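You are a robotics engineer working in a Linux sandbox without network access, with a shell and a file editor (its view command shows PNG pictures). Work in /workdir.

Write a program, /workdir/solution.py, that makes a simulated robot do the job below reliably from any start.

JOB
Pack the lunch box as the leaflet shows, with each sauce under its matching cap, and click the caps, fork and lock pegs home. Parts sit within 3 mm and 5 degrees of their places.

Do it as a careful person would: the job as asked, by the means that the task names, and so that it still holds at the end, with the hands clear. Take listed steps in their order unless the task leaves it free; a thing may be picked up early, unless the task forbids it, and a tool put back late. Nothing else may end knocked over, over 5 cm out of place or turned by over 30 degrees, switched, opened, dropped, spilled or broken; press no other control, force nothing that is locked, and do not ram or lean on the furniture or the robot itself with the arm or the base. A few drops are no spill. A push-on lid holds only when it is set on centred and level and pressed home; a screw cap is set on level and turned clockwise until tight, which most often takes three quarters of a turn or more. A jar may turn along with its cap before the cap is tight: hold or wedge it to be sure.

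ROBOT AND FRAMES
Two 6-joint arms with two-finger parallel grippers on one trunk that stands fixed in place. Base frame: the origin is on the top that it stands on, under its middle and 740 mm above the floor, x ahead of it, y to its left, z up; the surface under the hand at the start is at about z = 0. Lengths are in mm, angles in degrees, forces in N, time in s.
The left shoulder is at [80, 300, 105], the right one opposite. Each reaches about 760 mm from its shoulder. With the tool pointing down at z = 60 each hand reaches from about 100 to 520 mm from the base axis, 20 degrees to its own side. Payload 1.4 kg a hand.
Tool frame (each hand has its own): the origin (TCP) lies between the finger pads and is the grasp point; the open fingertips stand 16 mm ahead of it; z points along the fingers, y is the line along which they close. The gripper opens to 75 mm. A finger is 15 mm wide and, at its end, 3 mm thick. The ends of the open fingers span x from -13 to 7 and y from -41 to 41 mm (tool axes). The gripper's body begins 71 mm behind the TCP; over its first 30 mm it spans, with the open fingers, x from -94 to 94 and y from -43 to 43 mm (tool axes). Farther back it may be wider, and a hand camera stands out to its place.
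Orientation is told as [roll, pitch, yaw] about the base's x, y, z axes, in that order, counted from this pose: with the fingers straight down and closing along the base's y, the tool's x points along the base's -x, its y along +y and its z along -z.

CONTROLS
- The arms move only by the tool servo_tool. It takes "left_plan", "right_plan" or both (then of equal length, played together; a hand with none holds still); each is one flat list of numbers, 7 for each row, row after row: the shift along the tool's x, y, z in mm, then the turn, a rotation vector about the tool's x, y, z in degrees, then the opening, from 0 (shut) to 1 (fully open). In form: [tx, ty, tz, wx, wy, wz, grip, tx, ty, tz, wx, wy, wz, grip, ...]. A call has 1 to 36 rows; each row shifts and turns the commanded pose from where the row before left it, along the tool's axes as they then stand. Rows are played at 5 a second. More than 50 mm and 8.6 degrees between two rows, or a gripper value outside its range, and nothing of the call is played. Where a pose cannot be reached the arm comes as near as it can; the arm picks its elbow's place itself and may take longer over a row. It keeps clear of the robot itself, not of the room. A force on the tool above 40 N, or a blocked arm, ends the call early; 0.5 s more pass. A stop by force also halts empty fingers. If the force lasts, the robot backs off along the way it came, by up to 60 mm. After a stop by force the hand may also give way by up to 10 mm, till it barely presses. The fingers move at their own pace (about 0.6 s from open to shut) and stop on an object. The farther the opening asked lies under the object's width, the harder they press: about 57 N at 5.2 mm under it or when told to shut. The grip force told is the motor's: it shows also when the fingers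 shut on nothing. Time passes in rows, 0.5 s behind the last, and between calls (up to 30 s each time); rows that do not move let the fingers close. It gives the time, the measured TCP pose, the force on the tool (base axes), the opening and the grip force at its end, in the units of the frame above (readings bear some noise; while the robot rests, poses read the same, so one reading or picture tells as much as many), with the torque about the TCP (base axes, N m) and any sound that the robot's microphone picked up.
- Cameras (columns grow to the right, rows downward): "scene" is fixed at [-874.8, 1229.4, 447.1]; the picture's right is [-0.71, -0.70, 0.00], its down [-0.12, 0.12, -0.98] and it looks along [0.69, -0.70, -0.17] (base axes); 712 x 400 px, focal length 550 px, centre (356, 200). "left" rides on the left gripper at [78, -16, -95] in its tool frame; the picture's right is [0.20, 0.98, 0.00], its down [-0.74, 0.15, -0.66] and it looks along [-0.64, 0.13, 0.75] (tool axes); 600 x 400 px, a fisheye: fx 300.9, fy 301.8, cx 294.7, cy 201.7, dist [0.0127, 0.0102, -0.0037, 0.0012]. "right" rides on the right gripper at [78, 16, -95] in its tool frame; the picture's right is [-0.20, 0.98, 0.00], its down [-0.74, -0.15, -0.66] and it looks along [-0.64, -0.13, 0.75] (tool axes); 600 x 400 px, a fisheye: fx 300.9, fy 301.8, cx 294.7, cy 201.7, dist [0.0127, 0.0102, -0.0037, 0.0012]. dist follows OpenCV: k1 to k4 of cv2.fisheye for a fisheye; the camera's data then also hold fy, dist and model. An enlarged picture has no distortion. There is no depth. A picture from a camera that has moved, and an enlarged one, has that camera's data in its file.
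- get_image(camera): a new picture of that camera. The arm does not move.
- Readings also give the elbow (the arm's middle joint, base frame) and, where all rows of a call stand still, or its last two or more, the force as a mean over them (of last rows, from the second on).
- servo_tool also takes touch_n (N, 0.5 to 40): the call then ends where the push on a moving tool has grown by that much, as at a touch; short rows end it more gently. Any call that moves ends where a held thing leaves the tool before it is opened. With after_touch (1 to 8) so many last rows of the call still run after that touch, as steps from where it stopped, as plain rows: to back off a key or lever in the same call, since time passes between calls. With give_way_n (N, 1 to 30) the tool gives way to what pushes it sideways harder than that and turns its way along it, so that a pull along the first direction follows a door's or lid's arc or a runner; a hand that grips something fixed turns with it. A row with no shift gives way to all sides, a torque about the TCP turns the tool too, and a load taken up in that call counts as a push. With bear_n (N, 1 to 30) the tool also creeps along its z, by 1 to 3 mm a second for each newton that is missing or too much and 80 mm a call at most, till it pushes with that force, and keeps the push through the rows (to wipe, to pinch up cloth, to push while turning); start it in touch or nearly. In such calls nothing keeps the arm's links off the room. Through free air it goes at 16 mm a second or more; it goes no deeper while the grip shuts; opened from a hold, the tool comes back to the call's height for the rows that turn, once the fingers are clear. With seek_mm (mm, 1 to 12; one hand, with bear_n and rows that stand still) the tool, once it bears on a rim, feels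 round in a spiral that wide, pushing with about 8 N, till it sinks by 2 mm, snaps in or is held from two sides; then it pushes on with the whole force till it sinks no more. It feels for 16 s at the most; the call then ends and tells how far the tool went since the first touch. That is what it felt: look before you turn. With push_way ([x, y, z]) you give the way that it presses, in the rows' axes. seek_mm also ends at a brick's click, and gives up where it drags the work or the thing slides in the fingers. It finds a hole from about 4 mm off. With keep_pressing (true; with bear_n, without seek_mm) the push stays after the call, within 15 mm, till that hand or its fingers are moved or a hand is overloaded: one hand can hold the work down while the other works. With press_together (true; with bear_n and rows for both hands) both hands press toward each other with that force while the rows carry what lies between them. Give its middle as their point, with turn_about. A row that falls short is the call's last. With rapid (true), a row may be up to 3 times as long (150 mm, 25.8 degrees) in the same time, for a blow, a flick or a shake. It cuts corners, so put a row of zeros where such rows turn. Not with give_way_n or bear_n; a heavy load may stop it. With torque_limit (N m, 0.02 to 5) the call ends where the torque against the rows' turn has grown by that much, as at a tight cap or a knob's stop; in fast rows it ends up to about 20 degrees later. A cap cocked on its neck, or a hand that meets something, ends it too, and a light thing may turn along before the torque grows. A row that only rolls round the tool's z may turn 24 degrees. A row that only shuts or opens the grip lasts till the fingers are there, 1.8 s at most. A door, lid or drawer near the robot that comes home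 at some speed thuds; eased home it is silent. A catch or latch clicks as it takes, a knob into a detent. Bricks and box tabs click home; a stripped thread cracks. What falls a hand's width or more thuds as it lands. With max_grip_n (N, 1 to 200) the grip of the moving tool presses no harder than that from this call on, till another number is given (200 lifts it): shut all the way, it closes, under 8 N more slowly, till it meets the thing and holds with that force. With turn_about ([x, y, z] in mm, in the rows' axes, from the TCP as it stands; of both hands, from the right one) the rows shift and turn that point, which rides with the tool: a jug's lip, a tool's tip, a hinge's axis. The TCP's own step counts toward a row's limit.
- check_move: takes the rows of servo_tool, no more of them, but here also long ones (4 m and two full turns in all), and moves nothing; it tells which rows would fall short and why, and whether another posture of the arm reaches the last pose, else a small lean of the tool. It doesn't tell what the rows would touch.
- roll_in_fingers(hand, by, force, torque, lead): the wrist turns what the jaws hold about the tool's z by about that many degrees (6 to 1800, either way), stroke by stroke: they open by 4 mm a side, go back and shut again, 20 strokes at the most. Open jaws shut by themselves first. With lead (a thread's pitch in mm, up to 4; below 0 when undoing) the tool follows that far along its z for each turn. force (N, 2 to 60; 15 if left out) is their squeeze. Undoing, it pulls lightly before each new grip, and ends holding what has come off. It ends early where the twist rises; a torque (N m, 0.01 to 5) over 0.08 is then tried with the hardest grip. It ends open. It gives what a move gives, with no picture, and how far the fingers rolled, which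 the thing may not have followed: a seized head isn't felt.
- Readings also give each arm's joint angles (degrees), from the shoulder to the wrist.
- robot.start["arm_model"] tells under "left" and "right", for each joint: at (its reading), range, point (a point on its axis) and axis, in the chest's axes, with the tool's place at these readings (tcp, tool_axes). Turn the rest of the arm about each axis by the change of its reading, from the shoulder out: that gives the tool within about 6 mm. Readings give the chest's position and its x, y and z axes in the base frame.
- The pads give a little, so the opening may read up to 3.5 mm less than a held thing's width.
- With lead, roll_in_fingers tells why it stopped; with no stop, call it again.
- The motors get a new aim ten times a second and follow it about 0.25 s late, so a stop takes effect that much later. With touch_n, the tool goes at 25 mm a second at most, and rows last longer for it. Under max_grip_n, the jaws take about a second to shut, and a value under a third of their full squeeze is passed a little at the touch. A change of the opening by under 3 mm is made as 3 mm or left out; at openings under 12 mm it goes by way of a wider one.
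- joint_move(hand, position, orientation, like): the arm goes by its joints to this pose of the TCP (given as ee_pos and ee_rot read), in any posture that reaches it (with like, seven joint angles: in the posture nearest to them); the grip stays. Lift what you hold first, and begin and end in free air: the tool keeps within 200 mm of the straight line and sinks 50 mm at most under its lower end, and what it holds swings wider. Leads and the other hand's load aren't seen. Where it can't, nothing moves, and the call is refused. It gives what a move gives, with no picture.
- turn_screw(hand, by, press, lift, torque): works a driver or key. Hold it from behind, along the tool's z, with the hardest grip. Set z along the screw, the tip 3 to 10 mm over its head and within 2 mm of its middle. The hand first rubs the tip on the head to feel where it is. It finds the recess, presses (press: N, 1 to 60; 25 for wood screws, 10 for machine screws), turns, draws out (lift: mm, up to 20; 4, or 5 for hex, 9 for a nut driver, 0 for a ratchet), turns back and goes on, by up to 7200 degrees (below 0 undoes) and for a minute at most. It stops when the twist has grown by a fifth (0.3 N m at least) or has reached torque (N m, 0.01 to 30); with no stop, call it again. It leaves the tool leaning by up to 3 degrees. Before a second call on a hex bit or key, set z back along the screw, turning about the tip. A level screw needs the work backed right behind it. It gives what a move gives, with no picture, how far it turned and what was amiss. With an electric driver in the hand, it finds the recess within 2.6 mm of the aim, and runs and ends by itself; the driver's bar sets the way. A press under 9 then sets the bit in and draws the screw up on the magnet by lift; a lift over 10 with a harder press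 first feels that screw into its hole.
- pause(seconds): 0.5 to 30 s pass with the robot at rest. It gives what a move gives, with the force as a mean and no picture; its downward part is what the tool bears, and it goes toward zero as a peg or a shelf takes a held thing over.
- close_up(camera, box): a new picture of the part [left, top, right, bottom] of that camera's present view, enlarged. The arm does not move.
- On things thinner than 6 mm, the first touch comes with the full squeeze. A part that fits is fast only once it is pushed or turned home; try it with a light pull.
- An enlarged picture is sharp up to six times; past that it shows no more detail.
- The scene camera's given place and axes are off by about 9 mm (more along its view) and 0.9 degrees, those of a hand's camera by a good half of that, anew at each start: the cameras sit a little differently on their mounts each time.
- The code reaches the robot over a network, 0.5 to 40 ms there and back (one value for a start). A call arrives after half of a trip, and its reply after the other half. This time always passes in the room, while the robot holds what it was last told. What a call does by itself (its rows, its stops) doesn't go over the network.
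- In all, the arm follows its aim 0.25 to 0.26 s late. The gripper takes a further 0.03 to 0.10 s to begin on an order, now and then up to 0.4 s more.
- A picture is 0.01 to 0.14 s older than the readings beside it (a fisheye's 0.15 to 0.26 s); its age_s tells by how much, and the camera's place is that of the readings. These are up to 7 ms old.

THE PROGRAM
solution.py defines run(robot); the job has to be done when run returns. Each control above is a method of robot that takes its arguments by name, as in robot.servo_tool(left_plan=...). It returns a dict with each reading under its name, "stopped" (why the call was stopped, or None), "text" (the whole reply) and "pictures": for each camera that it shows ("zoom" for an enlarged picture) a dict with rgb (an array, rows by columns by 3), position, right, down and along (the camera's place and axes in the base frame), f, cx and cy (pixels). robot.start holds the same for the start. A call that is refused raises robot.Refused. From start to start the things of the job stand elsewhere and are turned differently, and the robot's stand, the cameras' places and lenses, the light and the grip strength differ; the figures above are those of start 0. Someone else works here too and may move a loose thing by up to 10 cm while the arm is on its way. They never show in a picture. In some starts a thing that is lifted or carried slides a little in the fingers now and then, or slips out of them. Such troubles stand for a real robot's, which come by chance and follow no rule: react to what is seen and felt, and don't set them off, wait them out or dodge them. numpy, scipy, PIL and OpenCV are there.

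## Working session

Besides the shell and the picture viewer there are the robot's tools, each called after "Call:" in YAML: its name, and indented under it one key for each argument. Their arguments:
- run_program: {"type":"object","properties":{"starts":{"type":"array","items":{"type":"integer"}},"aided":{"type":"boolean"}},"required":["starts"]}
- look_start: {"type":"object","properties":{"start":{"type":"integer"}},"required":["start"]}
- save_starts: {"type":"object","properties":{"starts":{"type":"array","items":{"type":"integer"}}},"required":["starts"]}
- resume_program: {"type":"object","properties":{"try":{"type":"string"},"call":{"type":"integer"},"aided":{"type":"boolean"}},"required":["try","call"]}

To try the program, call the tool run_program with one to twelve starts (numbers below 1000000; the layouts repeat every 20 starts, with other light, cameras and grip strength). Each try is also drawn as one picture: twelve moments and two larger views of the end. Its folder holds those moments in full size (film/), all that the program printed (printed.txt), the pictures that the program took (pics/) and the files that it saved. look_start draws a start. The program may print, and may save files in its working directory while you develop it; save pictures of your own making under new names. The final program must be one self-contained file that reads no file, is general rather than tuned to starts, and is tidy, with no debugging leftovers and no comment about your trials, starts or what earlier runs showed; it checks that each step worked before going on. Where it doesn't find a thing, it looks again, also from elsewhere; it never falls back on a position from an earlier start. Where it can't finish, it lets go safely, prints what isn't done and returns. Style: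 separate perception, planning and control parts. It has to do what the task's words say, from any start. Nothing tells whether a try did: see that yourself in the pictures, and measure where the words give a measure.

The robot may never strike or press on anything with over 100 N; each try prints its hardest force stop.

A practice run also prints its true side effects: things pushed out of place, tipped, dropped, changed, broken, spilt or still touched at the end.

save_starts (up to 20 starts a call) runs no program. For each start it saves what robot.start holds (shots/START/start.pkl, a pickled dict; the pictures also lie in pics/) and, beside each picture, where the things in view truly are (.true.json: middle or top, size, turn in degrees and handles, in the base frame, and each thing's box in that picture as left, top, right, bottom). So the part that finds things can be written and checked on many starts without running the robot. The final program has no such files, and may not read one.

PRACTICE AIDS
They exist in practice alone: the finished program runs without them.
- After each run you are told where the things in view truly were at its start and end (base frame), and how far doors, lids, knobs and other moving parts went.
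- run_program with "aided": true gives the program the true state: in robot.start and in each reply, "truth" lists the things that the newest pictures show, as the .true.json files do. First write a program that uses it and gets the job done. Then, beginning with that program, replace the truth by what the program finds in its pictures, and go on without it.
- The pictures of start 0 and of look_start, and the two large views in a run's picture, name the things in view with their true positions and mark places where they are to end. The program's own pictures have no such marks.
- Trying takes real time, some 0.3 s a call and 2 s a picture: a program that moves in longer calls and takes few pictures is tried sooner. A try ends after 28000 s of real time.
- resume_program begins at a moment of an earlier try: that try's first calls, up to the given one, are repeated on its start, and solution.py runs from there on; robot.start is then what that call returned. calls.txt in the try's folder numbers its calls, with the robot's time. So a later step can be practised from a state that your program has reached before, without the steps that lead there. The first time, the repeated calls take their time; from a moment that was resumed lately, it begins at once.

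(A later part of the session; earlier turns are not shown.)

View /workdir/pics/m.png

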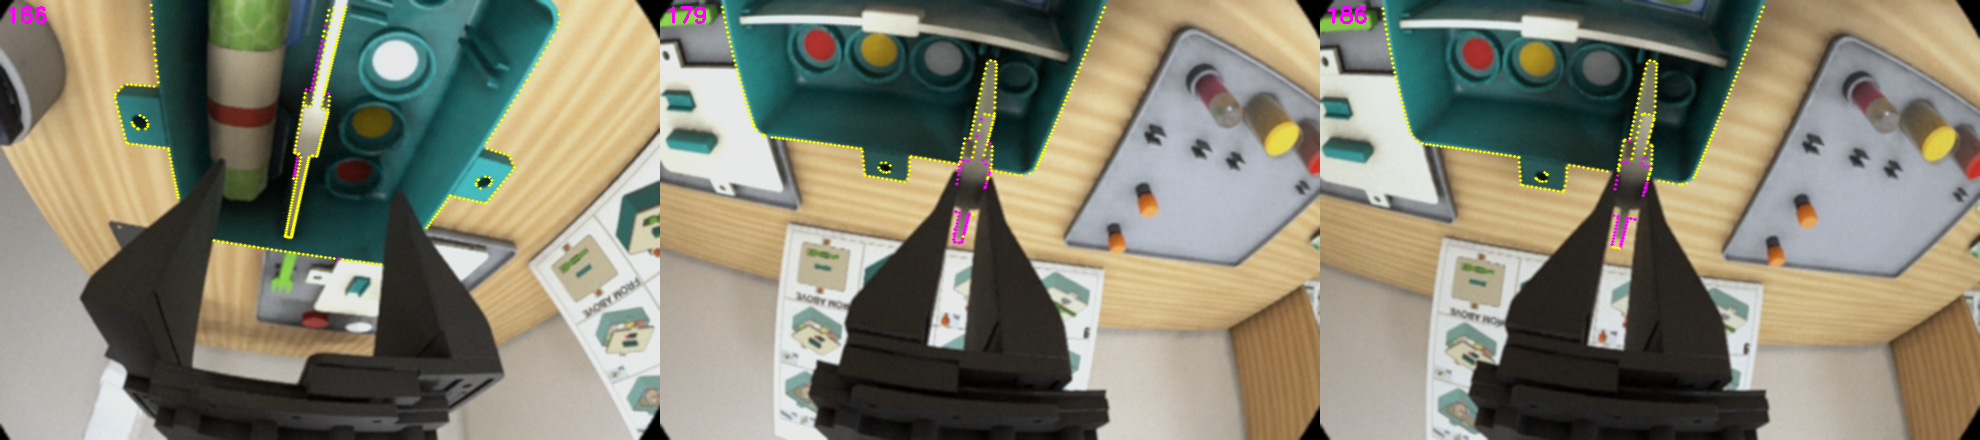

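```bash
cd /workdir && wc -l src/*.py && cat build.sh && cat src/a_geometry.py src/b_models.py
```

```text
  172 src/a_geometry.py
  214 src/b_models.py
  273 src/c_vision.py
  281 src/d_estimate.py
  284 src/e_plan.py
  100 src/f_control.py
  308 src/g_job.py
 1632 total
#!/bin/bash
# build.sh [final] [extra file]
cd /workdir
cat src/[a-z]_*.py > solution.py
if [ "$1" != final ]; then [ -n "$1" ] && cat "$1" >> solution.py; cat dev/record.py >> solution.py; fi
python3 -m py_compile solution.py && wc -l solution.py
"""Packs the lunch box as its leaflet shows.

Lengths are in mm, angles in degrees and forces in N. A pose is a 4 x 4 matrix.
The file has five parts: geometry and models, perception, planning, control, and the job.
"""
import itertools
from dataclasses import dataclass, field
from functools import lru_cache

import cv2
import numpy as np
from scipy.linalg import block_diag
from scipy.spatial import ConvexHull
from scipy.spatial.transform import Rotation

# ======================================================================================
# Geometry
# ======================================================================================


def turn(vector):
    """Rotation matrix of a rotation vector."""
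    return cv2.Rodrigues(np.radians(np.asarray(vector, float)))[0]


def turn_of(matrix):
    """Rotation vector of a rotation matrix."""
    return np.degrees(Rotation.from_matrix(matrix).as_rotvec())


def pose(place=(0, 0, 0), axes=np.eye(3)):
    frame = np.eye(4)
    frame[:3, :3], frame[:3, 3] = axes, place
    return frame


def flat_pose(x, y, z, yaw=0.0):
    return pose((x, y, z), turn((0, 0, yaw)))


def pose_of(six):
    return pose(six[:3], turn(six[3:6]))


def six_of(frame):
    return np.r_[frame[:3, 3], turn_of(frame[:3, :3])]


def inverse(frame):
    return pose(-frame[:3, :3].T @ frame[:3, 3], frame[:3, :3].T)


def carry(frame, points):
    return np.asarray(points, float) @ frame[:3, :3].T + frame[:3, 3]


def shifted(frame, shift):
    """The pose moved along the base's axes."""
    return pose(frame[:3, 3] + shift, frame[:3, :3])


def adjoint(frame):
    """Takes a small shift and turn, given in the axes of frame, to the axes that frame is given in."""
    axes = frame[:3, :3]
    return np.block([[axes, np.radians(np.cross(frame[:3, 3], axes.T).T)], [np.zeros((3, 3)), axes]])


def yaw_of(frame):
    return np.degrees(np.arctan2(frame[1, 0], frame[0, 0]))


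def tilt_of(frame):
    return np.degrees(np.arccos(np.clip(frame[2, 2], -1, 1)))


def wrap(angle, period=360.0):
    return (angle + period / 2) % period - period / 2


def ramp(value, low, high):
    return np.clip((value - low) / (high - low), 0, 1)


def slopes(function, count, step=0.01):
    """Derivatives of a vector function of count numbers, at zero."""
    middle = function(np.zeros(count))
    return np.array([(function(row) - middle) / step for row in np.eye(count) * step]).T


class Solid:
    """A convex body, the hull of the given corners. One without a colour only hides things."""

    def __init__(self, corners, colour=None, flat=False):
        self.corners, self.colour, self.flat = np.asarray(corners, float), colour, flat
        hull = ConvexHull(self.corners)
        self.middle = self.corners[hull.vertices].mean(0)
        self.radius = np.linalg.norm(self.corners - self.middle, axis=1).max()
        self.faces = hull.equations
        self.planes = np.unique(hull.equations.round(5), axis=0)
        face, side = np.nonzero(np.arange(len(hull.simplices))[:, None] < hull.neighbors)
        self.between = np.c_[face, hull.neighbors[face, side]]
        self.edges = np.c_[hull.simplices[face, (side + 1) % 3], hull.simplices[face, (side + 2) % 3]]

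    def moved(self, frame):
        return Solid(carry(frame, self.corners), self.colour, self.flat)

    def outline(self, eye, spacing):
        """Points on the outline seen from eye, spacing radians apart, and the outward way at each."""
        front = self.faces[:, :3] @ eye + self.faces[:, 3] > 0
        edges = self.edges[front[self.between[:, 0]] != front[self.between[:, 1]]]
        if not len(edges):
            return np.zeros((0, 3)), np.zeros((0, 3))
        a, b = self.corners[edges[:, 0]] - eye, self.corners[edges[:, 1]] - eye
        out = np.cross(a, b)
        span = np.linalg.norm(out, axis=1)
        out *= (-np.sign(out @ (self.middle - eye)) / (span + 1e-9))[:, None]
        span = np.arctan2(span, (a * b).sum(1))
        ends = np.cumsum(span)
        at = np.arange(spacing / 2, ends[-1], spacing)
        edge = np.searchsorted(ends, at)
        share = ((ends[edge] - at) / span[edge])[:, None]
        return eye + a[edge] * share + b[edge] * (1 - share), out[edge]

    def entry(self, eye, points):
        """How far toward each point (1 at the point) a ray from eye enters; inf where it misses."""
        rays, centre = points - eye, self.middle - eye
        near_by = (rays @ centre) ** 2 >= (centre @ centre - self.radius ** 2) * (rays ** 2).sum(1)
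        result = np.full(len(points), np.inf)
        if near_by.any():
            above = self.planes[:, :3] @ eye + self.planes[:, 3]
            rate = rays[near_by] @ self.planes[:, :3].T
            cross = -above / np.where(np.abs(rate) < 1e-9, 1e-9, rate)
            near = np.where(rate < 0, cross, 0).max(1).clip(0)
            far = np.where(rate >= 0, cross, np.inf).min(1)
            result[near_by] = np.where(near < far, near, np.inf)
        return result

    def distance(self, points):
        """How far each point lies outside the farthest face; below zero inside."""
        return (points @ self.planes[:, :3].T + self.planes[:, 3]).max(1)


def level(ring, z):
    return np.c_[ring, np.full(len(ring), z)]


def rounded(x0, x1, y0, y1, radius):
    angles = np.linspace(0, np.pi / 2, 5)
    centres = [(x1 - radius, y1 - radius), (x0 + radius, y1 - radius),
               (x0 + radius, y0 + radius), (x1 - radius, y0 + radius)]
    return np.concatenate([centre + radius * np.c_[np.cos(angles + i * np.pi / 2), np.sin(angles + i * np.pi / 2)]
                           for i, centre in enumerate(centres)])


def block(x0, x1, y0, y1, z0, z1, colour=None, radius=0.0, bevel=0.0, flat=False):
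    """An upright block with rounded corners and bevelled top and bottom edges."""
    (x0, x1), (y0, y1) = sorted((x0, x1)), sorted((y0, y1))
    rings = [level(rounded(x0 + cut, x1 - cut, y0 + cut, y1 - cut, max(radius - cut, 0)), z)
             for cut, z in ((bevel, z0), (0, z0 + bevel), (0, z1 - bevel), (bevel, z1))]
    return Solid(np.concatenate(rings), colour, flat)


def lathe(profile, colour=None, x=0.0, y=0.0, flat=False):
    """An upright round body from pairs of radius and height."""
    angles = np.arange(28) * 2 * np.pi / 28
    ring = np.c_[np.cos(angles), np.sin(angles)]
    return Solid(np.concatenate([level((x, y) + radius * ring, z) for radius, z in profile]), colour, flat)


def disc(radius, z, colour, x=0.0, y=0.0):
    """A round patch on a level face."""
    return lathe([(radius, z - 0.05), (radius, z)], colour, x, y, flat=True)


# ======================================================================================
# Models: the arms
# ======================================================================================

SIDES = {"left": 1, "right": -1}
JOINT_RANGE = np.array([[-148, 173], [-88, 118], [2, 175], [-88, 88], [2, 178], [-118, 118]])
FLANGE = pose((166.3, 0, -44), [[0, 0, 1], [0, 1, 0], [-1, 0, 0]])
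DOWN = pose(axes=np.diag([-1.0, 1.0, -1.0]))
FULL_OPENING = 75.0


def shoulder(side):
    return np.array([60.0, 300.0 * side, 105.0])


def chain(side, angles):
    """The tool's pose at these joint angles, and the frame and axis of each joint."""
    links = [(shoulder(side), (0, 0, -side), 0), ((20, 0, 0), (0, 1, 0), 0), ((0, 0, 264), (0, 1, 0), 90),
             ((245, 0, 60), (0, 1, 0), 0), ((74.05, 0, 0), (0, 0, side), 90), ((0, 0, 0), (-side, 0, 0), 0)]
    frame, joints = np.eye(4), []
    for (place, axis, zero), angle in zip(links, angles):
        frame = frame @ pose(place, turn(np.multiply(axis, angle - zero)))
        joints.append((frame, np.array(axis, float)))
    return frame @ FLANGE, joints


def joints_for(side, tools):
    """Joint angles for one tool pose or an array of them; nan beyond the arm's length."""
    x, y, z = (tools[..., :3, i] for i in range(3))
    wrist = tools[..., :3, 3] - 166.3 * z - 44.0 * x - shoulder(side)
    azimuth = np.arctan2(wrist[..., 1], wrist[..., 0])
    left = np.stack([-np.sin(azimuth), np.cos(azimuth), 0 * azimuth], -1)
    pitch = np.arctan2(-z[..., 2], z[..., 0] * left[..., 1] - z[..., 1] * left[..., 0])
    out = np.hypot(wrist[..., 0], wrist[..., 1]) - 20 - 74.05 * np.cos(pitch)
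    up = wrist[..., 2] + 74.05 * np.sin(pitch)
    span = np.hypot(out, up)
    cosine = (264 ** 2 + span ** 2 - 245 ** 2 - 60 ** 2) / (2 * 264 * span)
    upper = np.arctan2(out, up) - np.arccos(np.where(np.abs(cosine) < 1, cosine, np.nan))
    fore = np.arctan2(264 * np.cos(upper) - up, out - 264 * np.sin(upper)) + np.arctan2(60, 245)
    yaw = np.arcsin((z * left).sum(-1))
    roll = np.arctan2(-(x * left).sum(-1), (y * left).sum(-1))
    return np.degrees(np.stack([-side * azimuth, upper, np.pi / 2 + fore - upper, pitch - fore,
                                np.pi / 2 + side * yaw, side * roll], -1))


def camera_mount(side):
    along, right = np.array([-0.643, 0.133 * side, 0.754]), np.array([0.2026 * side, 0.979, 0])
    along /= np.linalg.norm(along)
    down = np.cross(along, right) / np.linalg.norm(np.cross(along, right))
    return pose((77.9, -16.1 * side, -94.7), np.c_[np.cross(down, along), down, along])


@dataclass(eq=False)
class Shape:
    """The solids whose outlines show in a picture, and those that take up room if they are others."""
    looks: list
    bulk: list = None
    overlap: tuple = ()  # two of the looks that show only where they overlap

    def __post_init__(self):
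        self.bulk = self.bulk or [solid for solid in self.looks if not solid.flat]
        self.corners = np.concatenate([solid.corners for solid in self.bulk])
        self.radius = np.linalg.norm(self.corners[:, :2], axis=1).max()
        self.height = self.corners[:, 2].max()


# Cross-sections of a finger in the tool's axes: z, its two edges in x, and its thickness.
FINGER = [(16, -4, 4.4, 2.8), (15, -5.3, 5.4, 3), (5, -14.6, 5.4, 4.7), (-3, -21.6, 5.4, 6.2),
          (-10, -27.8, 5.4, 7.1), (-23, -39.6, 5.4, 12.2), (-43, -87.6, 5.4, 20.6), (-53, -93.6, 5.4, 24.7)]


def finger_sections(opening):
    """The four corners of each cross-section of each finger."""
    sections = []
    for z, back, front, thickness in FINGER:
        inner = max(0, -0.066 * z)
        sections.append([(front, inner, z), (front, thickness, z), (back, inner, z),
                         (back, inner + 0.7 * (thickness - inner), z)])
    one = np.array(sections) + (0, opening / 2, 0)
    return np.array([one, one * (1, -1, 1)])


@lru_cache(maxsize=None)
def hand_shape(opening):
    fingers = [Solid(np.r_[a, b], "dark") for finger in finger_sections(opening) for a, b in zip(finger, finger[1:])]
    return Shape(fingers, fingers + [block(-130, 6.4, -90, 90, -120, -48), block(-80, 6.4, -40, 40, -260, -120)])


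@lru_cache(maxsize=None)
def hand_points(opening):
    """Points along the edges of the fingers and under the gripper's body."""
    edges = [np.linspace(a, b, int((a[0, 2] - b[0, 2]) / 2) + 2).reshape(-1, 3)
             for finger in finger_sections(opening) for a, b in zip(finger, finger[1:])]
    body = np.mgrid[-94:105:8j, -43:43:4j, -71:-71:1j].reshape(3, -1).T
    return np.concatenate(edges + [body])


# ======================================================================================
# Models: the things. Each has its origin in the middle of its foot and its length along x.
# ======================================================================================

BOTH = (1, -1)


@dataclass(eq=False)
class Kind:
    """A sort of thing; turned by its period it is the same again, and a round one has none."""
    name: str
    shape: Shape
    period: float
    mark: tuple = None  # a colour, and the height at which its middle has that colour
    vagueness: float = 1.0  # how loosely its outline follows the model
    rest: float = 0.0  # the height of the rests that it may lie on
    squeezed: Shape = None  # its shape in the fingers, if it is soft


def walls(x, y, thickness, z0, z1, colour):
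    return ([block(s * x, s * (x - thickness), -y + 3, y - 3, z0, z1, colour) for s in BOTH]
            + [block(-x + 3, x - 3, s * y, s * (y - thickness), z0, z1, colour) for s in BOTH])


def tray_shape():
    rings = [level(rounded(-145 + cut, 145 - cut, -130 + cut, 130 - cut, 12 - cut), z) for cut, z in ((1.7, 0), (0, 11), (1, 12.3))]
    return Shape([Solid(np.concatenate(rings), "grey")],
                 walls(144, 129, 3, 1, 13, "grey") + [block(-142, 142, -127, 127, 1, 4, "grey", 10)])


def box_shape():
    rings = [level(rounded(-95 + cut, 95 - cut, -75 + cut, 75 - cut, 9.9 - cut), z)
             for cut, z in ((4.7, 0), (0, 4.7), (0, 65.3), (0.7, 66))]
    ears = [block(-14.9, 14.9, s * 73, s * 98.9, 56.3, 66, "teal") for s in BOTH]
    holes = [disc(4.5, 66, "hole", 0, s * 88) for s in BOTH]
    ribs = [block(s * 86, s * 92, -1, 11, 4, 54, "teal") for s in BOTH] + [block(47, 59, -72, -66, 4, 54, "teal")]
    shell = walls(95, 75, 3, 4.7, 66, "teal") + [block(-91, 91, -71, 71, 0.7, 4, "teal", 6)]
    return Shape([Solid(np.concatenate(rings), "teal")] + ears + holes, shell + ears + ribs)


def ice_pack_shape():
    lobe = block(29.7, 77.7, -23.5, 23.5, 0, 16, None, 6.4, 1.5).corners
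    neck = [(x, s * (y - cut), z) for x, y in ((19.9, 14.5), (29.7, 23.5)) for s in BOTH
            for cut, z in ((1.5, 0), (0, 1.5), (0, 14.5), (1.5, 16))]
    lobes = [Solid(np.r_[lobe[lobe[:, 0] > 60], neck] * (s, 1, 1), "blue") for s in BOTH]
    return Shape(lobes + [block(-23, 23, -14.5, 14.5, 0, 16, "blue", 0, 1.5)])


def wrap_shape(width):
    def piece(colour, *profile):
        angles = np.arange(20) * np.pi / 10
        return Solid([(x, width / 2 * size * np.cos(a), 16 + 16 * size * np.sin(a)) for x, size in profile for a in angles], colour)
    return Shape([piece("red", (-6, 1), (6, 1))] + [piece("white", (6 * s, 1), (36 * s, 1)) for s in BOTH]
                 + [piece("green", (36 * s, 0.97), (60 * s, 0.97), (67.7 * s, 0.78)) for s in BOTH])


def divider_shape(length):
    plate, handle = (-length / 2, length / 2, -2.05, 2.05), (-14.7, 14.7, -5.8, 5.8)
    return Shape([block(*plate, 0, 50.7, "cream"), block(*handle, 36, 50.5, "cream"),
                  block(*plate, 50.7, 50.75, "white"), block(*handle, 50.5, 50.55, "white")])


def pot_shape(colour):
    body = lathe([(16.3, 0), (18.1, 1.8), (17.9, 44)], "clear")
    return Shape([disc(17.1, 38.5, colour), disc(17.4, 44, colour), body], overlap=(0, 1))


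def cap_shape(colour):
    profile = [(20.45, 0), (20.45, 11), (19.5, 12)]
    if colour == "white":  # in the shade its side is as grey as the tray
        return Shape([lathe(profile[1:], colour)], [lathe(profile)])
    return Shape([lathe(profile, colour)])


def shaker_shape():
    top = [(10.45, 33.8), (10.45, 45.7), (7.8, 49)]
    return Shape([lathe([(10.5, 12), (10.5, 34)], "pink"), lathe(top, "metal"), disc(8, 49, "metal")],
                 [lathe([(10.45, 0), (10.45, 33.8)], "pink"), lathe(top)])


def lid_shape():
    ears = [block(-14.8, 14.8, s * 73, s * 98.9, 9.2, 10.8, "white") for s in BOTH]
    fittings = [block(-31.7, 31.7, -3.3, 11.1, 10.8, 31, "teal", 3, 2.5), block(-18, 18, -51.6, -32.5, 10.8, 19.2, "teal")]
    looks = [block(-95, 95, -75, 75, 9.2, 10.8, "white", 10, 0.6)] + ears + fittings
    return Shape(looks + [disc(5, 10.8, "hole", 0, s * 88) for s in BOTH], looks + [block(-91, 91, -71, 71, 0, 9.2, None, 7)])


def fork_shape():
    def plate(*corners):
        return Solid([(x, y, z) for x, y in corners for z in (3, 3.7)], "green")
    head = plate(*[(x, s * y) for x, y in ((21, 6.1), (32.2, 11.9), (44, 11.9)) for s in BOTH])
    tines = [plate((43, s * 11.9), (43, s * 5.9), (64, s * 10.2), (64, s * 8)) for s in BOTH]
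    middle = plate((43, 3), (43, -3), (64, 1), (64, -1))
    return Shape([block(-63.8, 21.5, -5.7, 5.7, 0, 10.8, "green", 1.3, 1.3), head, middle] + tines)


def peg_shape():
    head = lathe([(7.85, 13.3), (8.85, 14.3), (8.85, 27.1), (6.4, 30)], "orange")
    return Shape([head], [head, lathe([(4.3, 0), (4.3, 13.3)])])


POT_RINGS = [(-68, -36), (-22, -36), (24, -36)]
SAUCES = {"red": "ketchup", "yellow": "mustard", "white": "mayo"}
TRAY = Kind("tray", tray_shape(), 180, vagueness=8)
BOX = Kind("lunch box", box_shape(), 180, ("teal", 30))
ICE_PACK = Kind("ice pack", ice_pack_shape(), 180, ("blue", 12))
WRAP = Kind("wrap", wrap_shape(37), 180, ("red", 28), 4, squeezed=wrap_shape(30.6))
LONG_DIVIDER = Kind("long divider", divider_shape(182), 180, ("white", 45))
SHORT_DIVIDER = Kind("short divider", divider_shape(73), 180, ("white", 45))
POTS = {colour: Kind(f"{sauce} pot", pot_shape(colour), 0, (colour, 38.5)) for colour, sauce in SAUCES.items()}
CAPS = {colour: Kind(f"{colour} cap", cap_shape(colour), 0, (colour, 10)) for colour in SAUCES}
SHAKER = Kind("shaker", shaker_shape(), 0, ("pink", 20), 2)
LID = Kind("lid", lid_shape(), 360, ("teal", 25))
FORK = Kind("fork", fork_shape(), 360, ("green", 8), rest=7)
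PEG = Kind("lock peg", peg_shape(), 0, ("orange", 23))
```

```bash
cd /workdir && cat src/c_vision.py
```

```text
# ======================================================================================
# Perception: pictures
# ======================================================================================

GAMMA = 1.8
# Each colour as log(red / green) and log(blue / green), and what its brightness counts for.
COLOURS = {
    "teal": (-0.85, 0.0, 0.0), "blue": (-0.7, 0.4, 0.0), "green": (-0.25, -0.8, 0.0),
    "red": (1.1, -0.05, 0.0), "orange": (0.6, -0.6, 0.0), "yellow": (0.2, -1.25, 0.0),
    "pink": (0.6, 0.25, 0.0), "grey": (0.0, 0.05, 0.0), "cream": (0.04, -0.13, 0.25),
    "white": (0.0, -0.05, 0.7), "dark": (0.0, 0.0, -0.7), "hole": (None, None, -0.7),
}


def unlikeness(rgb, colour):
    """How far each pixel is from the named colour. Only differences of it count for white and dark."""
    r, g, b = np.moveaxis(np.log(rgb + 12.0), -1, 0)
    red, blue, light = COLOURS[colour]
    hue = 0 if red is None else np.hypot(r - g - red, b - g - blue)
    return hue - light * (g - (5.3 if light > 0 else 4.0))


def ends_colour(colour, inner, outer):
    """From 0 to 1, how surely the colour ends between two pixels. Metal and clear plastic take on any colour."""
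    if colour in ("metal", "clear"):
        return 0.7 * ramp(np.abs(np.log((inner + 12) / (outer + 12))).max(-1), 0.04, 0.25)
    inner, outer = unlikeness(inner, colour), unlikeness(outer, colour)
    return ramp(outer - inner, 0.03, 0.22) * ramp(-inner, -1.15, -0.6)


def colour_gains(picture):
    """Gains that take out a hand camera's colour cast, judged by the dark grey gripper."""
    pixels = picture["rgb"][300:395, 100:500].reshape(-1, 3).astype(float)
    brightness = pixels.sum(1)
    low, high = np.percentile(brightness, (10, 45))
    tint = pixels[(brightness >= low) & (brightness <= high)].mean(0)
    return (tint[1] / tint) ** 0.7


class View:
    """A picture with its lens, its colours balanced by the given gains."""

    def __init__(self, picture, gains=(1, 1, 1)):
        light = cv2.GaussianBlur(picture["rgb"].astype(np.float32) ** GAMMA, (0, 0), 0.7)
        self.rgb = np.minimum(light ** (1 / GAMMA) * np.float32(gains), 255 * min(gains))
        self.focal = np.array([picture["f"], picture.get("fy", picture["f"])])
        self.centre = np.array([picture["cx"], picture["cy"]]) - 0.5
        self.bend = np.r_[picture["dist"][::-1], 1] if picture.get("model") == "fisheye" else None

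    def pixels(self, points):
        """Where points in the camera's axes appear."""
        side, ahead = points[..., :2], points[..., 2]
        if self.bend is None:
            return self.centre + self.focal * side / np.maximum(ahead, 1e-3)[..., None]
        off = np.linalg.norm(side, axis=-1) + 1e-9
        angle = np.arctan2(off, ahead)
        bent = angle * np.polyval(self.bend, np.minimum(angle, 1.5) ** 2)
        return self.centre + self.focal * side * (bent / off)[..., None]

    def shows(self, pixels, margin=4):
        size = np.array(self.rgb.shape[1::-1])
        inside = ((pixels >= margin) & (pixels <= size - 1 - margin)).all(-1)
        if self.bend is not None:
            inside &= np.linalg.norm(pixels - self.centre, axis=-1) < 322 - margin
        return inside

    def colours(self, pixels):
        pixels = pixels.astype(np.float32)
        return cv2.remap(self.rgb, pixels[..., 0], pixels[..., 1], cv2.INTER_LINEAR, borderMode=cv2.BORDER_REPLICATE)

    def covered(self, shapes, colour=None):
        """A mask of the pixels that the given (shape, frame) take up, or only their parts of one colour."""
        mask = np.zeros(self.rgb.shape[:2], np.uint8)
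        for shape, frame in shapes:
            for solid in shape.bulk if colour is None else [s for s in shape.looks if s.colour == colour]:
                points = carry(frame, solid.outline(inverse(frame)[:3, 3], 0.01)[0])
                points = points[points[:, 2] > 0.2 * np.linalg.norm(points, axis=1)]
                if len(points) > 2:
                    cv2.fillConvexPoly(mask, cv2.convexHull(self.pixels(points).round().astype(np.int32)), 1)
        return cv2.dilate(mask, np.ones((5, 5), np.uint8)) > 0

    def borders(self, pixels, normals, colour, reach, count=4):
        """For each pixel, the clearest places along its normal where the colour ends, and their worth."""
        steps = np.arange(-reach - 3, reach + 3.1, 0.5)
        line = pixels[:, None] + steps[None, :, None] * normals[:, None]
        beside = 1.2 * (normals[:, ::-1] * (1, -1))[:, None]
        rgb = (self.colours(line - beside) + self.colours(line) + self.colours(line + beside)) / 3
        light = rgb ** GAMMA
        change = light[:, 7:-5] - light[:, 5:-7]
        grey = change.mean(-1)
        slope = np.sqrt(grey ** 2 + 3 * ((change - grey[..., None]) ** 2).mean(-1))
        contrast = slope / (GAMMA * ((light[:, :-12] + light[:, 12:]).mean(-1) / 2 + 1) ** (1 - 1 / GAMMA))
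        inner, outer = (rgb[:, :-12] + rgb[:, 2:-10]) / 2, (rgb[:, 12:] + rgb[:, 10:-2]) / 2
        worth = ends_colour(colour, inner, outer) * ramp(contrast, 1.2, 6)
        worth[:, 1:-1] *= (slope[:, 1:-1] >= slope[:, :-2]) & (slope[:, 1:-1] > slope[:, 2:])
        worth[:, [0, -1]] = 0
        best = np.argsort(-worth * contrast ** 0.3, axis=1)[:, :count].clip(1, slope.shape[1] - 2)
        row = np.arange(len(best))[:, None]
        before, at, after = slope[row, best - 1], slope[row, best], slope[row, best + 1]
        fine = (0.25 * (after - before) / np.maximum(2 * at - before - after, 1e-6)).clip(-0.25, 0.25)
        contrast = contrast[row, best]
        worth = worth[row, best] * (contrast / (contrast.max(1, keepdims=True) + 1e-6)) ** 0.5
        return steps[6:-6][best] + fine, worth * (np.diff(best, axis=1, prepend=-1) != 0)


class Contour:
    """The visible outline of a shape at frame (camera axes); others lists (shape, frame) that may hide it."""

    def __init__(self, view, shape, frame, others=(), spacing=4.0, clipped=True):
        eye, drawn = inverse(frame)[:3, 3], shape.looks
        found = [solid.outline(eye, spacing / view.focal[0]) for solid in drawn]
        points, out = np.concatenate([f[0] for f in found]), np.concatenate([f[1] for f in found])
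        owners = np.repeat(np.arange(len(drawn)), [len(f[0]) for f in found])
        keep = view.shows(view.pixels(carry(frame, points))) | (not clipped)
        points, out, owners = points[keep], out[keep], owners[keep]
        colours = np.array([solid.colour for solid in drawn])[owners]
        distance = np.linalg.norm(points - eye, axis=1)
        pixel = out * (distance / view.focal[0])[:, None]
        keep = np.ones(len(points), bool)
        for one, other in itertools.permutations(shape.overlap, 2):
            keep &= (owners != one) | np.isfinite(drawn[other].entry(eye, points))
        for index, (other, there) in enumerate([(shape, frame), *others]):
            change = inverse(there) @ frame
            origin = carry(change, eye)
            outer = carry(change, points + pixel * (3.5 if index else 2.5))
            inner = carry(change, points - pixel * (3.5 if index else 0.5))
            for solid in other.bulk:
                alike, behind = colours == solid.colour, solid.entry(origin, outer)
                keep &= ~(alike & np.isfinite(behind))
                if index or solid.colour != "clear":
                    keep &= alike & (index == 0) | (np.minimum(behind, solid.entry(origin, inner)) > 1 - 4.0 / distance)
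        self.points, self.colours, self.owners = points[keep], colours[keep], owners[keep]
        self.scale = view.focal[0] / distance[keep]
        self.pixels = view.pixels(carry(frame, self.points))
        along = view.pixels(carry(frame, self.points + 1e-3 * np.cross(out[keep], self.points - eye))) - self.pixels
        across = view.pixels(carry(frame, self.points + 0.1 * out[keep])) - self.pixels
        normals = along[:, ::-1] * (1, -1) / (np.linalg.norm(along, axis=1)[:, None] + 1e-12)
        self.normals = normals * np.sign((across * normals).sum(1))[:, None]

    def borders(self, view, reach):
        offsets, worth = np.zeros((2, len(self.points), 4))
        for colour in set(self.colours):
            mine = self.colours == colour
            offsets[mine], worth[mine] = view.borders(self.pixels[mine], self.normals[mine], colour, reach)
        return offsets, worth


@dataclass
class Match:
    """A correction of a thing's pose (in its own axes), and how well the outline bears it out."""
    change: np.ndarray
    prior: np.ndarray  # the covariance of the pose before
    spread: np.ndarray  # and after
    support: float = 0.0  # the share of the visible outline that was found
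    length: float = 0.0  # its length
    weakest: float = 0.0  # that share among the parts that fix its place along x, or else along y
    in_view: float = 0.0  # the length of the visible outline
    surprise: float = 0.0  # the correction's square, measured by the prior

    def good(self):
        return self.support > 0.55 and self.length > 15 and self.surprise < 40

    def sure(self):
        return self.good() and self.support > 0.72 and self.surprise < 20


def guesses(rates, offsets, worth, spread, noise, count=120):
    """Pose corrections that each agree with a few borders drawn by chance."""
    dice = np.random.default_rng(len(rates))
    changes, spreads = np.zeros((count, len(spread))), np.tile(spread, (count, 1, 1))
    chance = worth.max(1) + 1e-6
    for _ in range(14):
        point = dice.choice(len(rates), count, p=chance / chance.sum())
        pull = np.einsum("hij,hj->hi", spreads, rates[point])
        variance = (pull * rates[point]).sum(1) + (2 * noise[point]) ** 2
        miss = offsets[point] - (rates[point] * changes).sum(1)[:, None]
        odds = np.c_[worth[point] * np.exp(-0.5 * miss ** 2 / variance[:, None]), np.full(count, 0.05)]
        drawn = (odds.cumsum(1) < dice.random(count)[:, None] * odds.sum(1)[:, None]).sum(1)
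        gain = pull * ((drawn < miss.shape[1]) / variance)[:, None]
        changes += gain * miss[np.arange(count), np.minimum(drawn, miss.shape[1] - 1)][:, None]
        spreads -= gain[:, :, None] * pull[:, None, :]
    return changes


def refine(changes, rates, offsets, worth, stiffness, noise, weight, widths):
    """Draws each correction toward the borders near it; gives them with their merits and information."""
    for width in widths:
        miss = offsets - (changes @ rates.T)[:, :, None]
        near = worth * np.exp(-0.5 * (miss / (width * noise[:, None])) ** 2)
        share = near / (near.sum(2, keepdims=True) + 0.15) * (weight / noise ** 2)[:, None]
        information = np.einsum("hn,ni,nj->hij", share.sum(2), rates, rates, optimize=True) + stiffness
        changes = np.linalg.solve(information, ((share * offsets).sum(2) @ rates)[..., None])[..., 0]
    merit = 2 * weight * np.log1p(near.max(2) / 0.15).sum(1) - 0.5 * ((changes @ stiffness) * changes).sum(1)
    return changes, merit, information


def match(view, shape, frame, spread, others=()):
    """Fits a thing's outline to the picture, starting from frame with the covariance spread."""
    prior = block_diag(spread, 1.0)
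    stiffness, change = np.linalg.inv(prior), np.zeros(7)
    for widest in (45, 10, 4, 2.5):
        contour = Contour(view, shape, frame @ pose_of(change), others)
        if len(contour.points) < 8:
            return Match(np.zeros(6), spread, spread)
        rates = slopes(lambda step: (view.pixels(carry(frame @ pose_of(change[:6] + step), contour.points))
                                     * contour.normals).sum(1), 6)
        rates = np.c_[rates, np.hypot(0.15, 0.07 * contour.scale)]
        noise = np.hypot(0.3, 0.12 * contour.scale)
        doubt = np.sqrt(((rates @ prior) * rates).sum(1)).max()
        reach = np.ceil(np.clip(3 * doubt + 2, 2.5, widest))
        offsets, worth = contour.borders(view, reach)
        offsets += (rates[:, :6] @ change[:6])[:, None]
        weight = min(0.5, 40 / len(rates))
        changes = change[None]
        if reach > 4:
            changes = np.r_[changes, guesses(rates, offsets, worth, prior, noise)]
            changes, merit, _ = refine(changes, rates, offsets, worth, stiffness, noise, weight, (4,))
            changes = changes[np.argsort(-merit)[:12]]
        changes, merit, information = refine(changes, rates, offsets, worth, stiffness, noise, weight, (3, 2, 1.5, 1.5))
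        change = changes[merit.argmax()]
    found = ((np.abs(offsets - (rates @ change)[:, None]) < 2.5 * noise[:, None]) & (worth > 0.15)).any(1)
    needed = np.where(contour.colours == "clear", 0.2, 1.0)
    sideways, lengths = needed[:, None] * (rates[:, :2] / contour.scale[:, None]) ** 2, 4 * needed / contour.scale
    return Match(change[:6], spread, np.linalg.inv(information[merit.argmax()])[:6, :6], found @ needed / needed.sum(),
                 found @ lengths, (found @ sideways / (sideways.sum(0) + 1)).min(), lengths.sum(), change @ stiffness @ change)


def sample(layer, pixels):
    columns, rows = np.moveaxis(pixels.round().astype(int), -1, 0)
    return layer[rows.clip(0, layer.shape[0] - 1), columns.clip(0, layer.shape[1] - 1)]


def likely_poses(view, camera, kind, places, step, hands, known, count=5):
    """The upright poses on a grid of places at which the picture shows most of the kind's outline.

    What the hands hide is left out, and so is colour that the known things account for.
    """
    to_camera, hidden = inverse(camera), view.covered(hands)
    colours = {solid.colour for solid in kind.shape.looks}
    taken = {colour: view.covered(known, colour) for colour in colours}
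    if kind.mark:
        colour, height = kind.mark
        alike = cv2.dilate(((unlikeness(view.rgb, colour) < 0.75) & ~taken[colour]).astype(np.uint8), np.ones((3, 3), np.uint8))
        pixels = view.pixels(carry(to_camera, places + (0, 0, height)))
        places = places[view.shows(pixels) & (sample(alike, pixels) > 0)]
    turn_step = min(20, np.degrees(1.6 * step / kind.shape.radius))
    yaws = np.linspace(0, kind.period, int(kind.period / turn_step) + 1, endpoint=False)
    tiles = np.unique(places[:, :2] // (30 * step), axis=0, return_inverse=True)[1].ravel()
    scored = []
    for tile, yaw in itertools.product(set(tiles), yaws):
        spots = places[tiles == tile]
        frame = to_camera @ flat_pose(*spots.mean(0), yaw)
        whole = Contour(view, kind.shape, frame, spacing=max(3, kind.shape.radius / 10), clipped=False)
        if len(whole.points) < 8:
            continue
        pixels = view.pixels(carry(frame, whole.points) + ((spots - spots.mean(0)) @ camera[:3, :3])[:, None])
        across = whole.normals * np.maximum(0.8 * step * whole.scale, 2)[:, None]
        visible = view.shows(pixels) & ~sample(hidden, pixels)
        worth = np.zeros(visible.shape)
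        for colour in colours:
            mine = whole.colours == colour
            inner, outer = pixels[:, mine] - across[mine], pixels[:, mine] + across[mine]
            worth[:, mine] = ends_colour(colour, sample(view.rgb, inner), sample(view.rgb, outer))
            worth[:, mine] *= ~sample(taken[colour], inner)
        scores = (worth * visible).sum(1) / (0.75 * visible.sum(1) + 0.25 * visible.shape[1])
        scored += [(scores[i], spots[i], yaw) for i in np.argsort(-scores)[:10] if scores[i] > 0.25]
    best = []
    for _, spot, yaw in sorted(scored, key=lambda entry: -entry[0]):
        if len(best) < count and all(np.linalg.norm(spot - other) > 3 * step
                                     or abs(wrap(yaw - turned, kind.period or 360)) > 3 * turn_step for other, turned in best):
            best.append((spot, yaw))
    return [flat_pose(*spot, yaw) for spot, yaw in best]
```

```bash
cd /workdir && cat src/d_estimate.py
```

```text
# ======================================================================================
# Perception: where the arms and the things are
# ======================================================================================

# Doubts are standard deviations of a shift (x, y, z) and a turn (about x, y, z).
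SLACK = np.array([0.5, 0.5, 0.5, 0.12, 0.12, 0.12])
PICTURE_DOUBT = np.array([0.1, 0.1, 0.1, 0.08, 0.08, 0.05])
BASE_BACKLASH = 0.12


class Belief:
    """A Kalman filter over the errors of all poses, the arms' own included."""

    def __init__(self):
        self.nodes, self.spread = [], np.zeros((0, 0))

    def enrol(self, node):
        self.nodes.append(node)
        self.spread = np.pad(self.spread, (0, 6))
        return slice(len(self.spread) - 6, len(self.spread))

    def between(self, camera, node):
        """How the errors move node as the camera sees it, and the covariance of that."""
        frame = node.pose
        rates = node.rates(frame) - camera.rates(frame)
        return rates, rates @ self.spread @ rates.T + np.diag((node.vagueness * PICTURE_DOUBT) ** 2)

    def learn(self, camera, node, found):
        """Takes in a match of node, whatever prior it was made with."""
        inv = np.linalg.inv
        rates, prior = self.between(camera, node)
        after = inv(inv(found.spread) - inv(found.prior) + inv(prior))
        gain = self.spread @ rates.T @ inv(prior)
        change = after @ inv(found.spread) @ found.change
        goal = inverse(camera.pose) @ node.pose @ pose_of(rates @ gain @ change)
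        for _ in range(3):
            for each in self.nodes:
                each.correct(gain[each.slot] @ change)
            change = six_of(inverse(node.pose) @ camera.pose @ goal)
        self.spread -= gain @ (prior - after) @ gain.T
        self.spread = (self.spread + self.spread.T) / 2


class Node:
    """An uncertain pose relative to a parent that carries it along, or to the base frame."""
    vagueness = 1.0

    def __init__(self, belief, parent, local, doubt):
        self.belief, self.slot = belief, belief.enrol(self)
        self.reset(parent, local, doubt)

    @property
    def pose(self):
        return self.parent.pose @ self.local if self.parent else self.local

    def own_rates(self, frame):
        return adjoint(inverse(frame) @ self.pose)

    def rates(self, frame):
        """How each error of the belief moves this node, in the axes of frame."""
        rates = self.parent.rates(frame) if self.parent else np.zeros((6, len(self.belief.spread)))
        rates[:, self.slot] = self.own_rates(frame)
        return rates

    def correct(self, change):
        self.local = self.local @ pose_of(change)

    def reset(self, parent, local, doubt):
        self.parent, self.local = parent, local
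        self.fade(0, doubt)

    def fade(self, share, doubt):
        """Keeps only a share of what was known of this error; the rest is new, with this doubt."""
        self.belief.spread[self.slot] *= share
        self.belief.spread[:, self.slot] *= share
        self.loosen(np.sqrt(1 - share ** 2) * np.array(doubt))

    def loosen(self, doubt, frame=None):
        """Adds doubt, given in the node's own axes or in those of frame."""
        spread = np.diag(doubt) if frame is None else adjoint(inverse(self.pose) @ frame) * doubt
        self.belief.spread[self.slot, self.slot] += spread @ spread.T

    def attach(self, parent):
        """Hands the node to another parent, where it is."""
        frame, change = self.pose, np.eye(len(self.belief.spread))
        change[self.slot] = self.rates(frame) - (parent.rates(frame) if parent else 0)
        self.belief.spread = change @ self.belief.spread @ change.T
        self.parent, self.local = parent, inverse(parent.pose) @ frame if parent else frame


class Joints(Node):
    """An arm's joints; their errors are the offsets of their readings."""

    def __init__(self, belief, foot, side, angles):
        super().__init__(belief, foot, np.eye(4), (0.7, 1, 1, 3, 3, 4))
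        self.side, self.angles, self.offsets, self.stand = side, angles, np.zeros(6), inverse(foot.local)
        self.correct(0)

    def own_rates(self, frame):
        root = inverse(frame) @ self.parent.pose @ self.stand
        return np.array([adjoint(root @ joint)[:, 3:] @ axis for joint, axis in self.axes]).T

    def correct(self, change):
        self.offsets = self.offsets + change
        tool, self.axes = chain(self.side, self.angles + self.offsets)
        self.local = self.stand @ tool


def angles_read(reply, name):
    axes = Rotation.from_euler("xyz", reply[f"{name}_ee_rot"], degrees=True).as_matrix()
    return joints_for(SIDES[name], pose(reply[f"{name}_ee_pos"], axes) @ DOWN)


class Hand:
    """Where an arm's tool and camera truly are, as far as readings and pictures tell."""

    def __init__(self, belief, name, start):
        self.name, self.side = name, SIDES[name]
        foot = Node(belief, None, pose(shoulder(self.side) * (1, 1, 0)), (10, 7, 6, 0.5, 1, 0.1))
        self.joints = Joints(belief, foot, self.side, angles_read(start, name))
        self.flange = Node(belief, self.joints, np.eye(4), (0.3, 0.3, 2.5, 0.1, 0.1, 0.1))
        self.tool = Node(belief, self.flange, np.eye(4), SLACK)
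        self.camera = Node(belief, self.tool, camera_mount(self.side), (3.5, 3.5, 6.5, 0.3, 0.3, 0.3))
        self.gains = colour_gains(start["pictures"][name])
        self.read(start)

    def read(self, reply):
        angles = angles_read(reply, self.name)
        angles[0] += np.clip(self.joints.angles[0] - angles[0], -BASE_BACKLASH, BASE_BACKLASH)
        share = np.exp(-np.linalg.norm(angles - self.joints.angles) / 40)
        self.joints.angles, self.opening = angles, reply[f"{self.name}_width"]
        self.joints.correct(0)
        self.tool.local = pose_of(share * six_of(self.tool.local))
        self.tool.fade(share, SLACK)

    @property
    def shape(self):
        return hand_shape(round(max(self.opening, 0) * 5) / 5)

    @property
    def root(self):
        """The base frame, as this arm's foot has it."""
        return self.joints.parent.pose @ self.joints.stand

    def angles_for(self, tools):
        """The readings at which the tool truly has these poses."""
        flanges = inverse(self.root) @ tools @ inverse(self.flange.local @ self.tool.local)
        return joints_for(self.side, flanges) - self.joints.offsets

    def tool_at(self, angles):
        return self.root @ chain(self.side, angles + self.joints.offsets)[0] @ self.flange.local @ self.tool.local


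class Thing(Node):
    """A thing of the job. It counts as found for as long as pictures bear out its pose."""

    def __init__(self, belief, kind):
        super().__init__(belief, None, np.eye(4), np.zeros(6))
        self.kind, self.name, self.vagueness, self.found = kind, kind.name, kind.vagueness, False

    @property
    def held(self):
        return self.parent is not None and not isinstance(self.parent, Thing)

    @property
    def shape(self):
        return self.held and self.kind.squeezed or self.kind.shape

    def lose(self):
        self.attach(None)
        self.found = False

    def spin(self, yaw):
        """Turns the frame of a thing that looks the same either way, and carries nothing."""
        change = np.eye(len(self.belief.spread))
        change[self.slot, self.slot] = adjoint(flat_pose(0, 0, 0, -yaw))
        self.belief.spread = change @ self.belief.spread @ change.T
        self.local = self.local @ flat_pose(0, 0, 0, yaw)


class World:
    """The hands and the things, kept up to date from pictures."""

    def __init__(self, start):
        self.belief = Belief()
        self.hands = {name: Hand(self.belief, name, start) for name in SIDES}
        self.things = []

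    def add(self, kind):
        self.things.append(Thing(self.belief, kind))
        return self.things[-1]

    def others(self, *left_out):
        return [thing for thing in self.things if thing.found and thing not in left_out]

    def floor(self, places):
        """The height of what lies under each place: a tray or the table."""
        height = np.zeros(len(places))
        for tray in self.others():
            if tray.kind is TRAY:
                inside = tray.shape.looks[0].distance(carry(inverse(tray.pose), level(places[:, :2], 7))) < 0
                height[inside] = 4
        return height

    def hand_shapes(self, camera):
        return [(hand.shape, inverse(camera.pose) @ hand.tool.pose) for hand in self.hands.values()]

    def thing_shapes(self, camera, left_out):
        return [(thing.shape, inverse(camera.pose) @ thing.pose) for thing in self.others(left_out)]

    def sight(self, hand, view, thing):
        others = self.hand_shapes(hand.camera) + self.thing_shapes(hand.camera, thing)
        prior = self.belief.between(hand.camera, thing)[1]
        return match(view, thing.shape, inverse(hand.camera.pose) @ thing.pose, prior, others)

    def see_fingers(self, hand, view):
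        """Learns how the camera sits on the hand from the outline of the fingers."""
        prior = self.belief.between(hand.camera, hand.tool)[1]
        found = match(view, hand.shape, inverse(hand.camera.local), prior)
        if found.support > 0.5:
            self.belief.learn(hand.camera, hand.tool, found)

    def see(self, hand, view, thing, shaken=None):
        """Updates a thing that is about where it is expected; failing that, tries with the doubt shaken."""
        before = self.belief.spread.copy()
        found = self.sight(hand, view, thing)
        if shaken is not None and not found.sure():
            thing.loosen(*shaken)
            again = self.sight(hand, view, thing)
            if again.good() and again.support > found.support + 0.1:
                found = again
            else:
                self.belief.spread = before
        if found.good():
            self.belief.learn(hand.camera, thing, found)
        return found

    def search(self, hand, view, thing, middle, radius, lowest=0):
        """Looks for an upright thing within radius of middle: on the table, or on a tray if lowest is above it."""
        step = np.clip(thing.shape.radius / 16, 2.5, 10)
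        places = np.mgrid[-radius:radius:step, -radius:radius:step].reshape(2, -1).T
        places = places[np.linalg.norm(places, axis=1) < radius] + middle[:2]
        before, thing.found = thing.pose, False
        places = level(places, self.floor(places))
        places = places[places[:, 2] >= lowest] + (0, 0, 0.75 * thing.kind.rest)
        frames = likely_poses(view, hand.camera.pose, thing.kind, places, step,
                              self.hand_shapes(hand.camera), self.thing_shapes(hand.camera, thing))
        rise, tilt, turns = 0.2 + 0.4 * thing.kind.rest, 12 / thing.shape.radius, bool(thing.kind.period)
        tried = []
        for frame in frames:
            if thing.kind.period == 180 and abs(wrap(yaw_of(frame) - yaw_of(before))) > 90:
                frame = frame @ flat_pose(0, 0, 0, 180)
            thing.reset(None, frame, (step, step, rise, tilt, tilt, 6 * turns))
            found = self.sight(hand, view, thing)
            if found.sure() and found.weakest > 0.55 and found.length > 2 * thing.shape.radius:
                tried.append((found, frame))
        thing.reset(None, before, np.zeros(6))
        if tried:
            found, frame = max(tried, key=lambda entry: entry[0].support + entry[0].weakest - 0.008 * entry[0].surprise)
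            thing.reset(None, frame, (200, 200, rise, tilt, tilt, 60 * turns))
            self.belief.learn(hand.camera, thing, found)
            thing.found = True
        return thing.found

    def read_marks(self, hand, view, box):
        """The colours that mark the three rings, or None. Turns the box's frame so that they lie at -y."""
        camera = inverse(box.pose) @ hand.camera.pose
        hidden = view.covered(self.hand_shapes(hand.camera))
        for way in BOTH:
            spots = level(way * np.array(POT_RINGS), 4.5)
            pixels = view.pixels(carry(inverse(camera), spots))
            blocked = np.min([solid.entry(camera[:3, 3], spots) for solid in box.shape.bulk], axis=0) < 1
            if (view.shows(pixels) & ~sample(hidden, pixels) & ~blocked).all():
                rgb = sample(view.rgb, pixels)
                colours = min(itertools.permutations(SAUCES), key=lambda order: sum(map(unlikeness, rgb, order)))
                if all(unlikeness(pixel, colour) < unlikeness(pixel, "teal") for pixel, colour in zip(rgb, colours)):
                    box.spin(90 - 90 * way)
                    return colours
        return None
```

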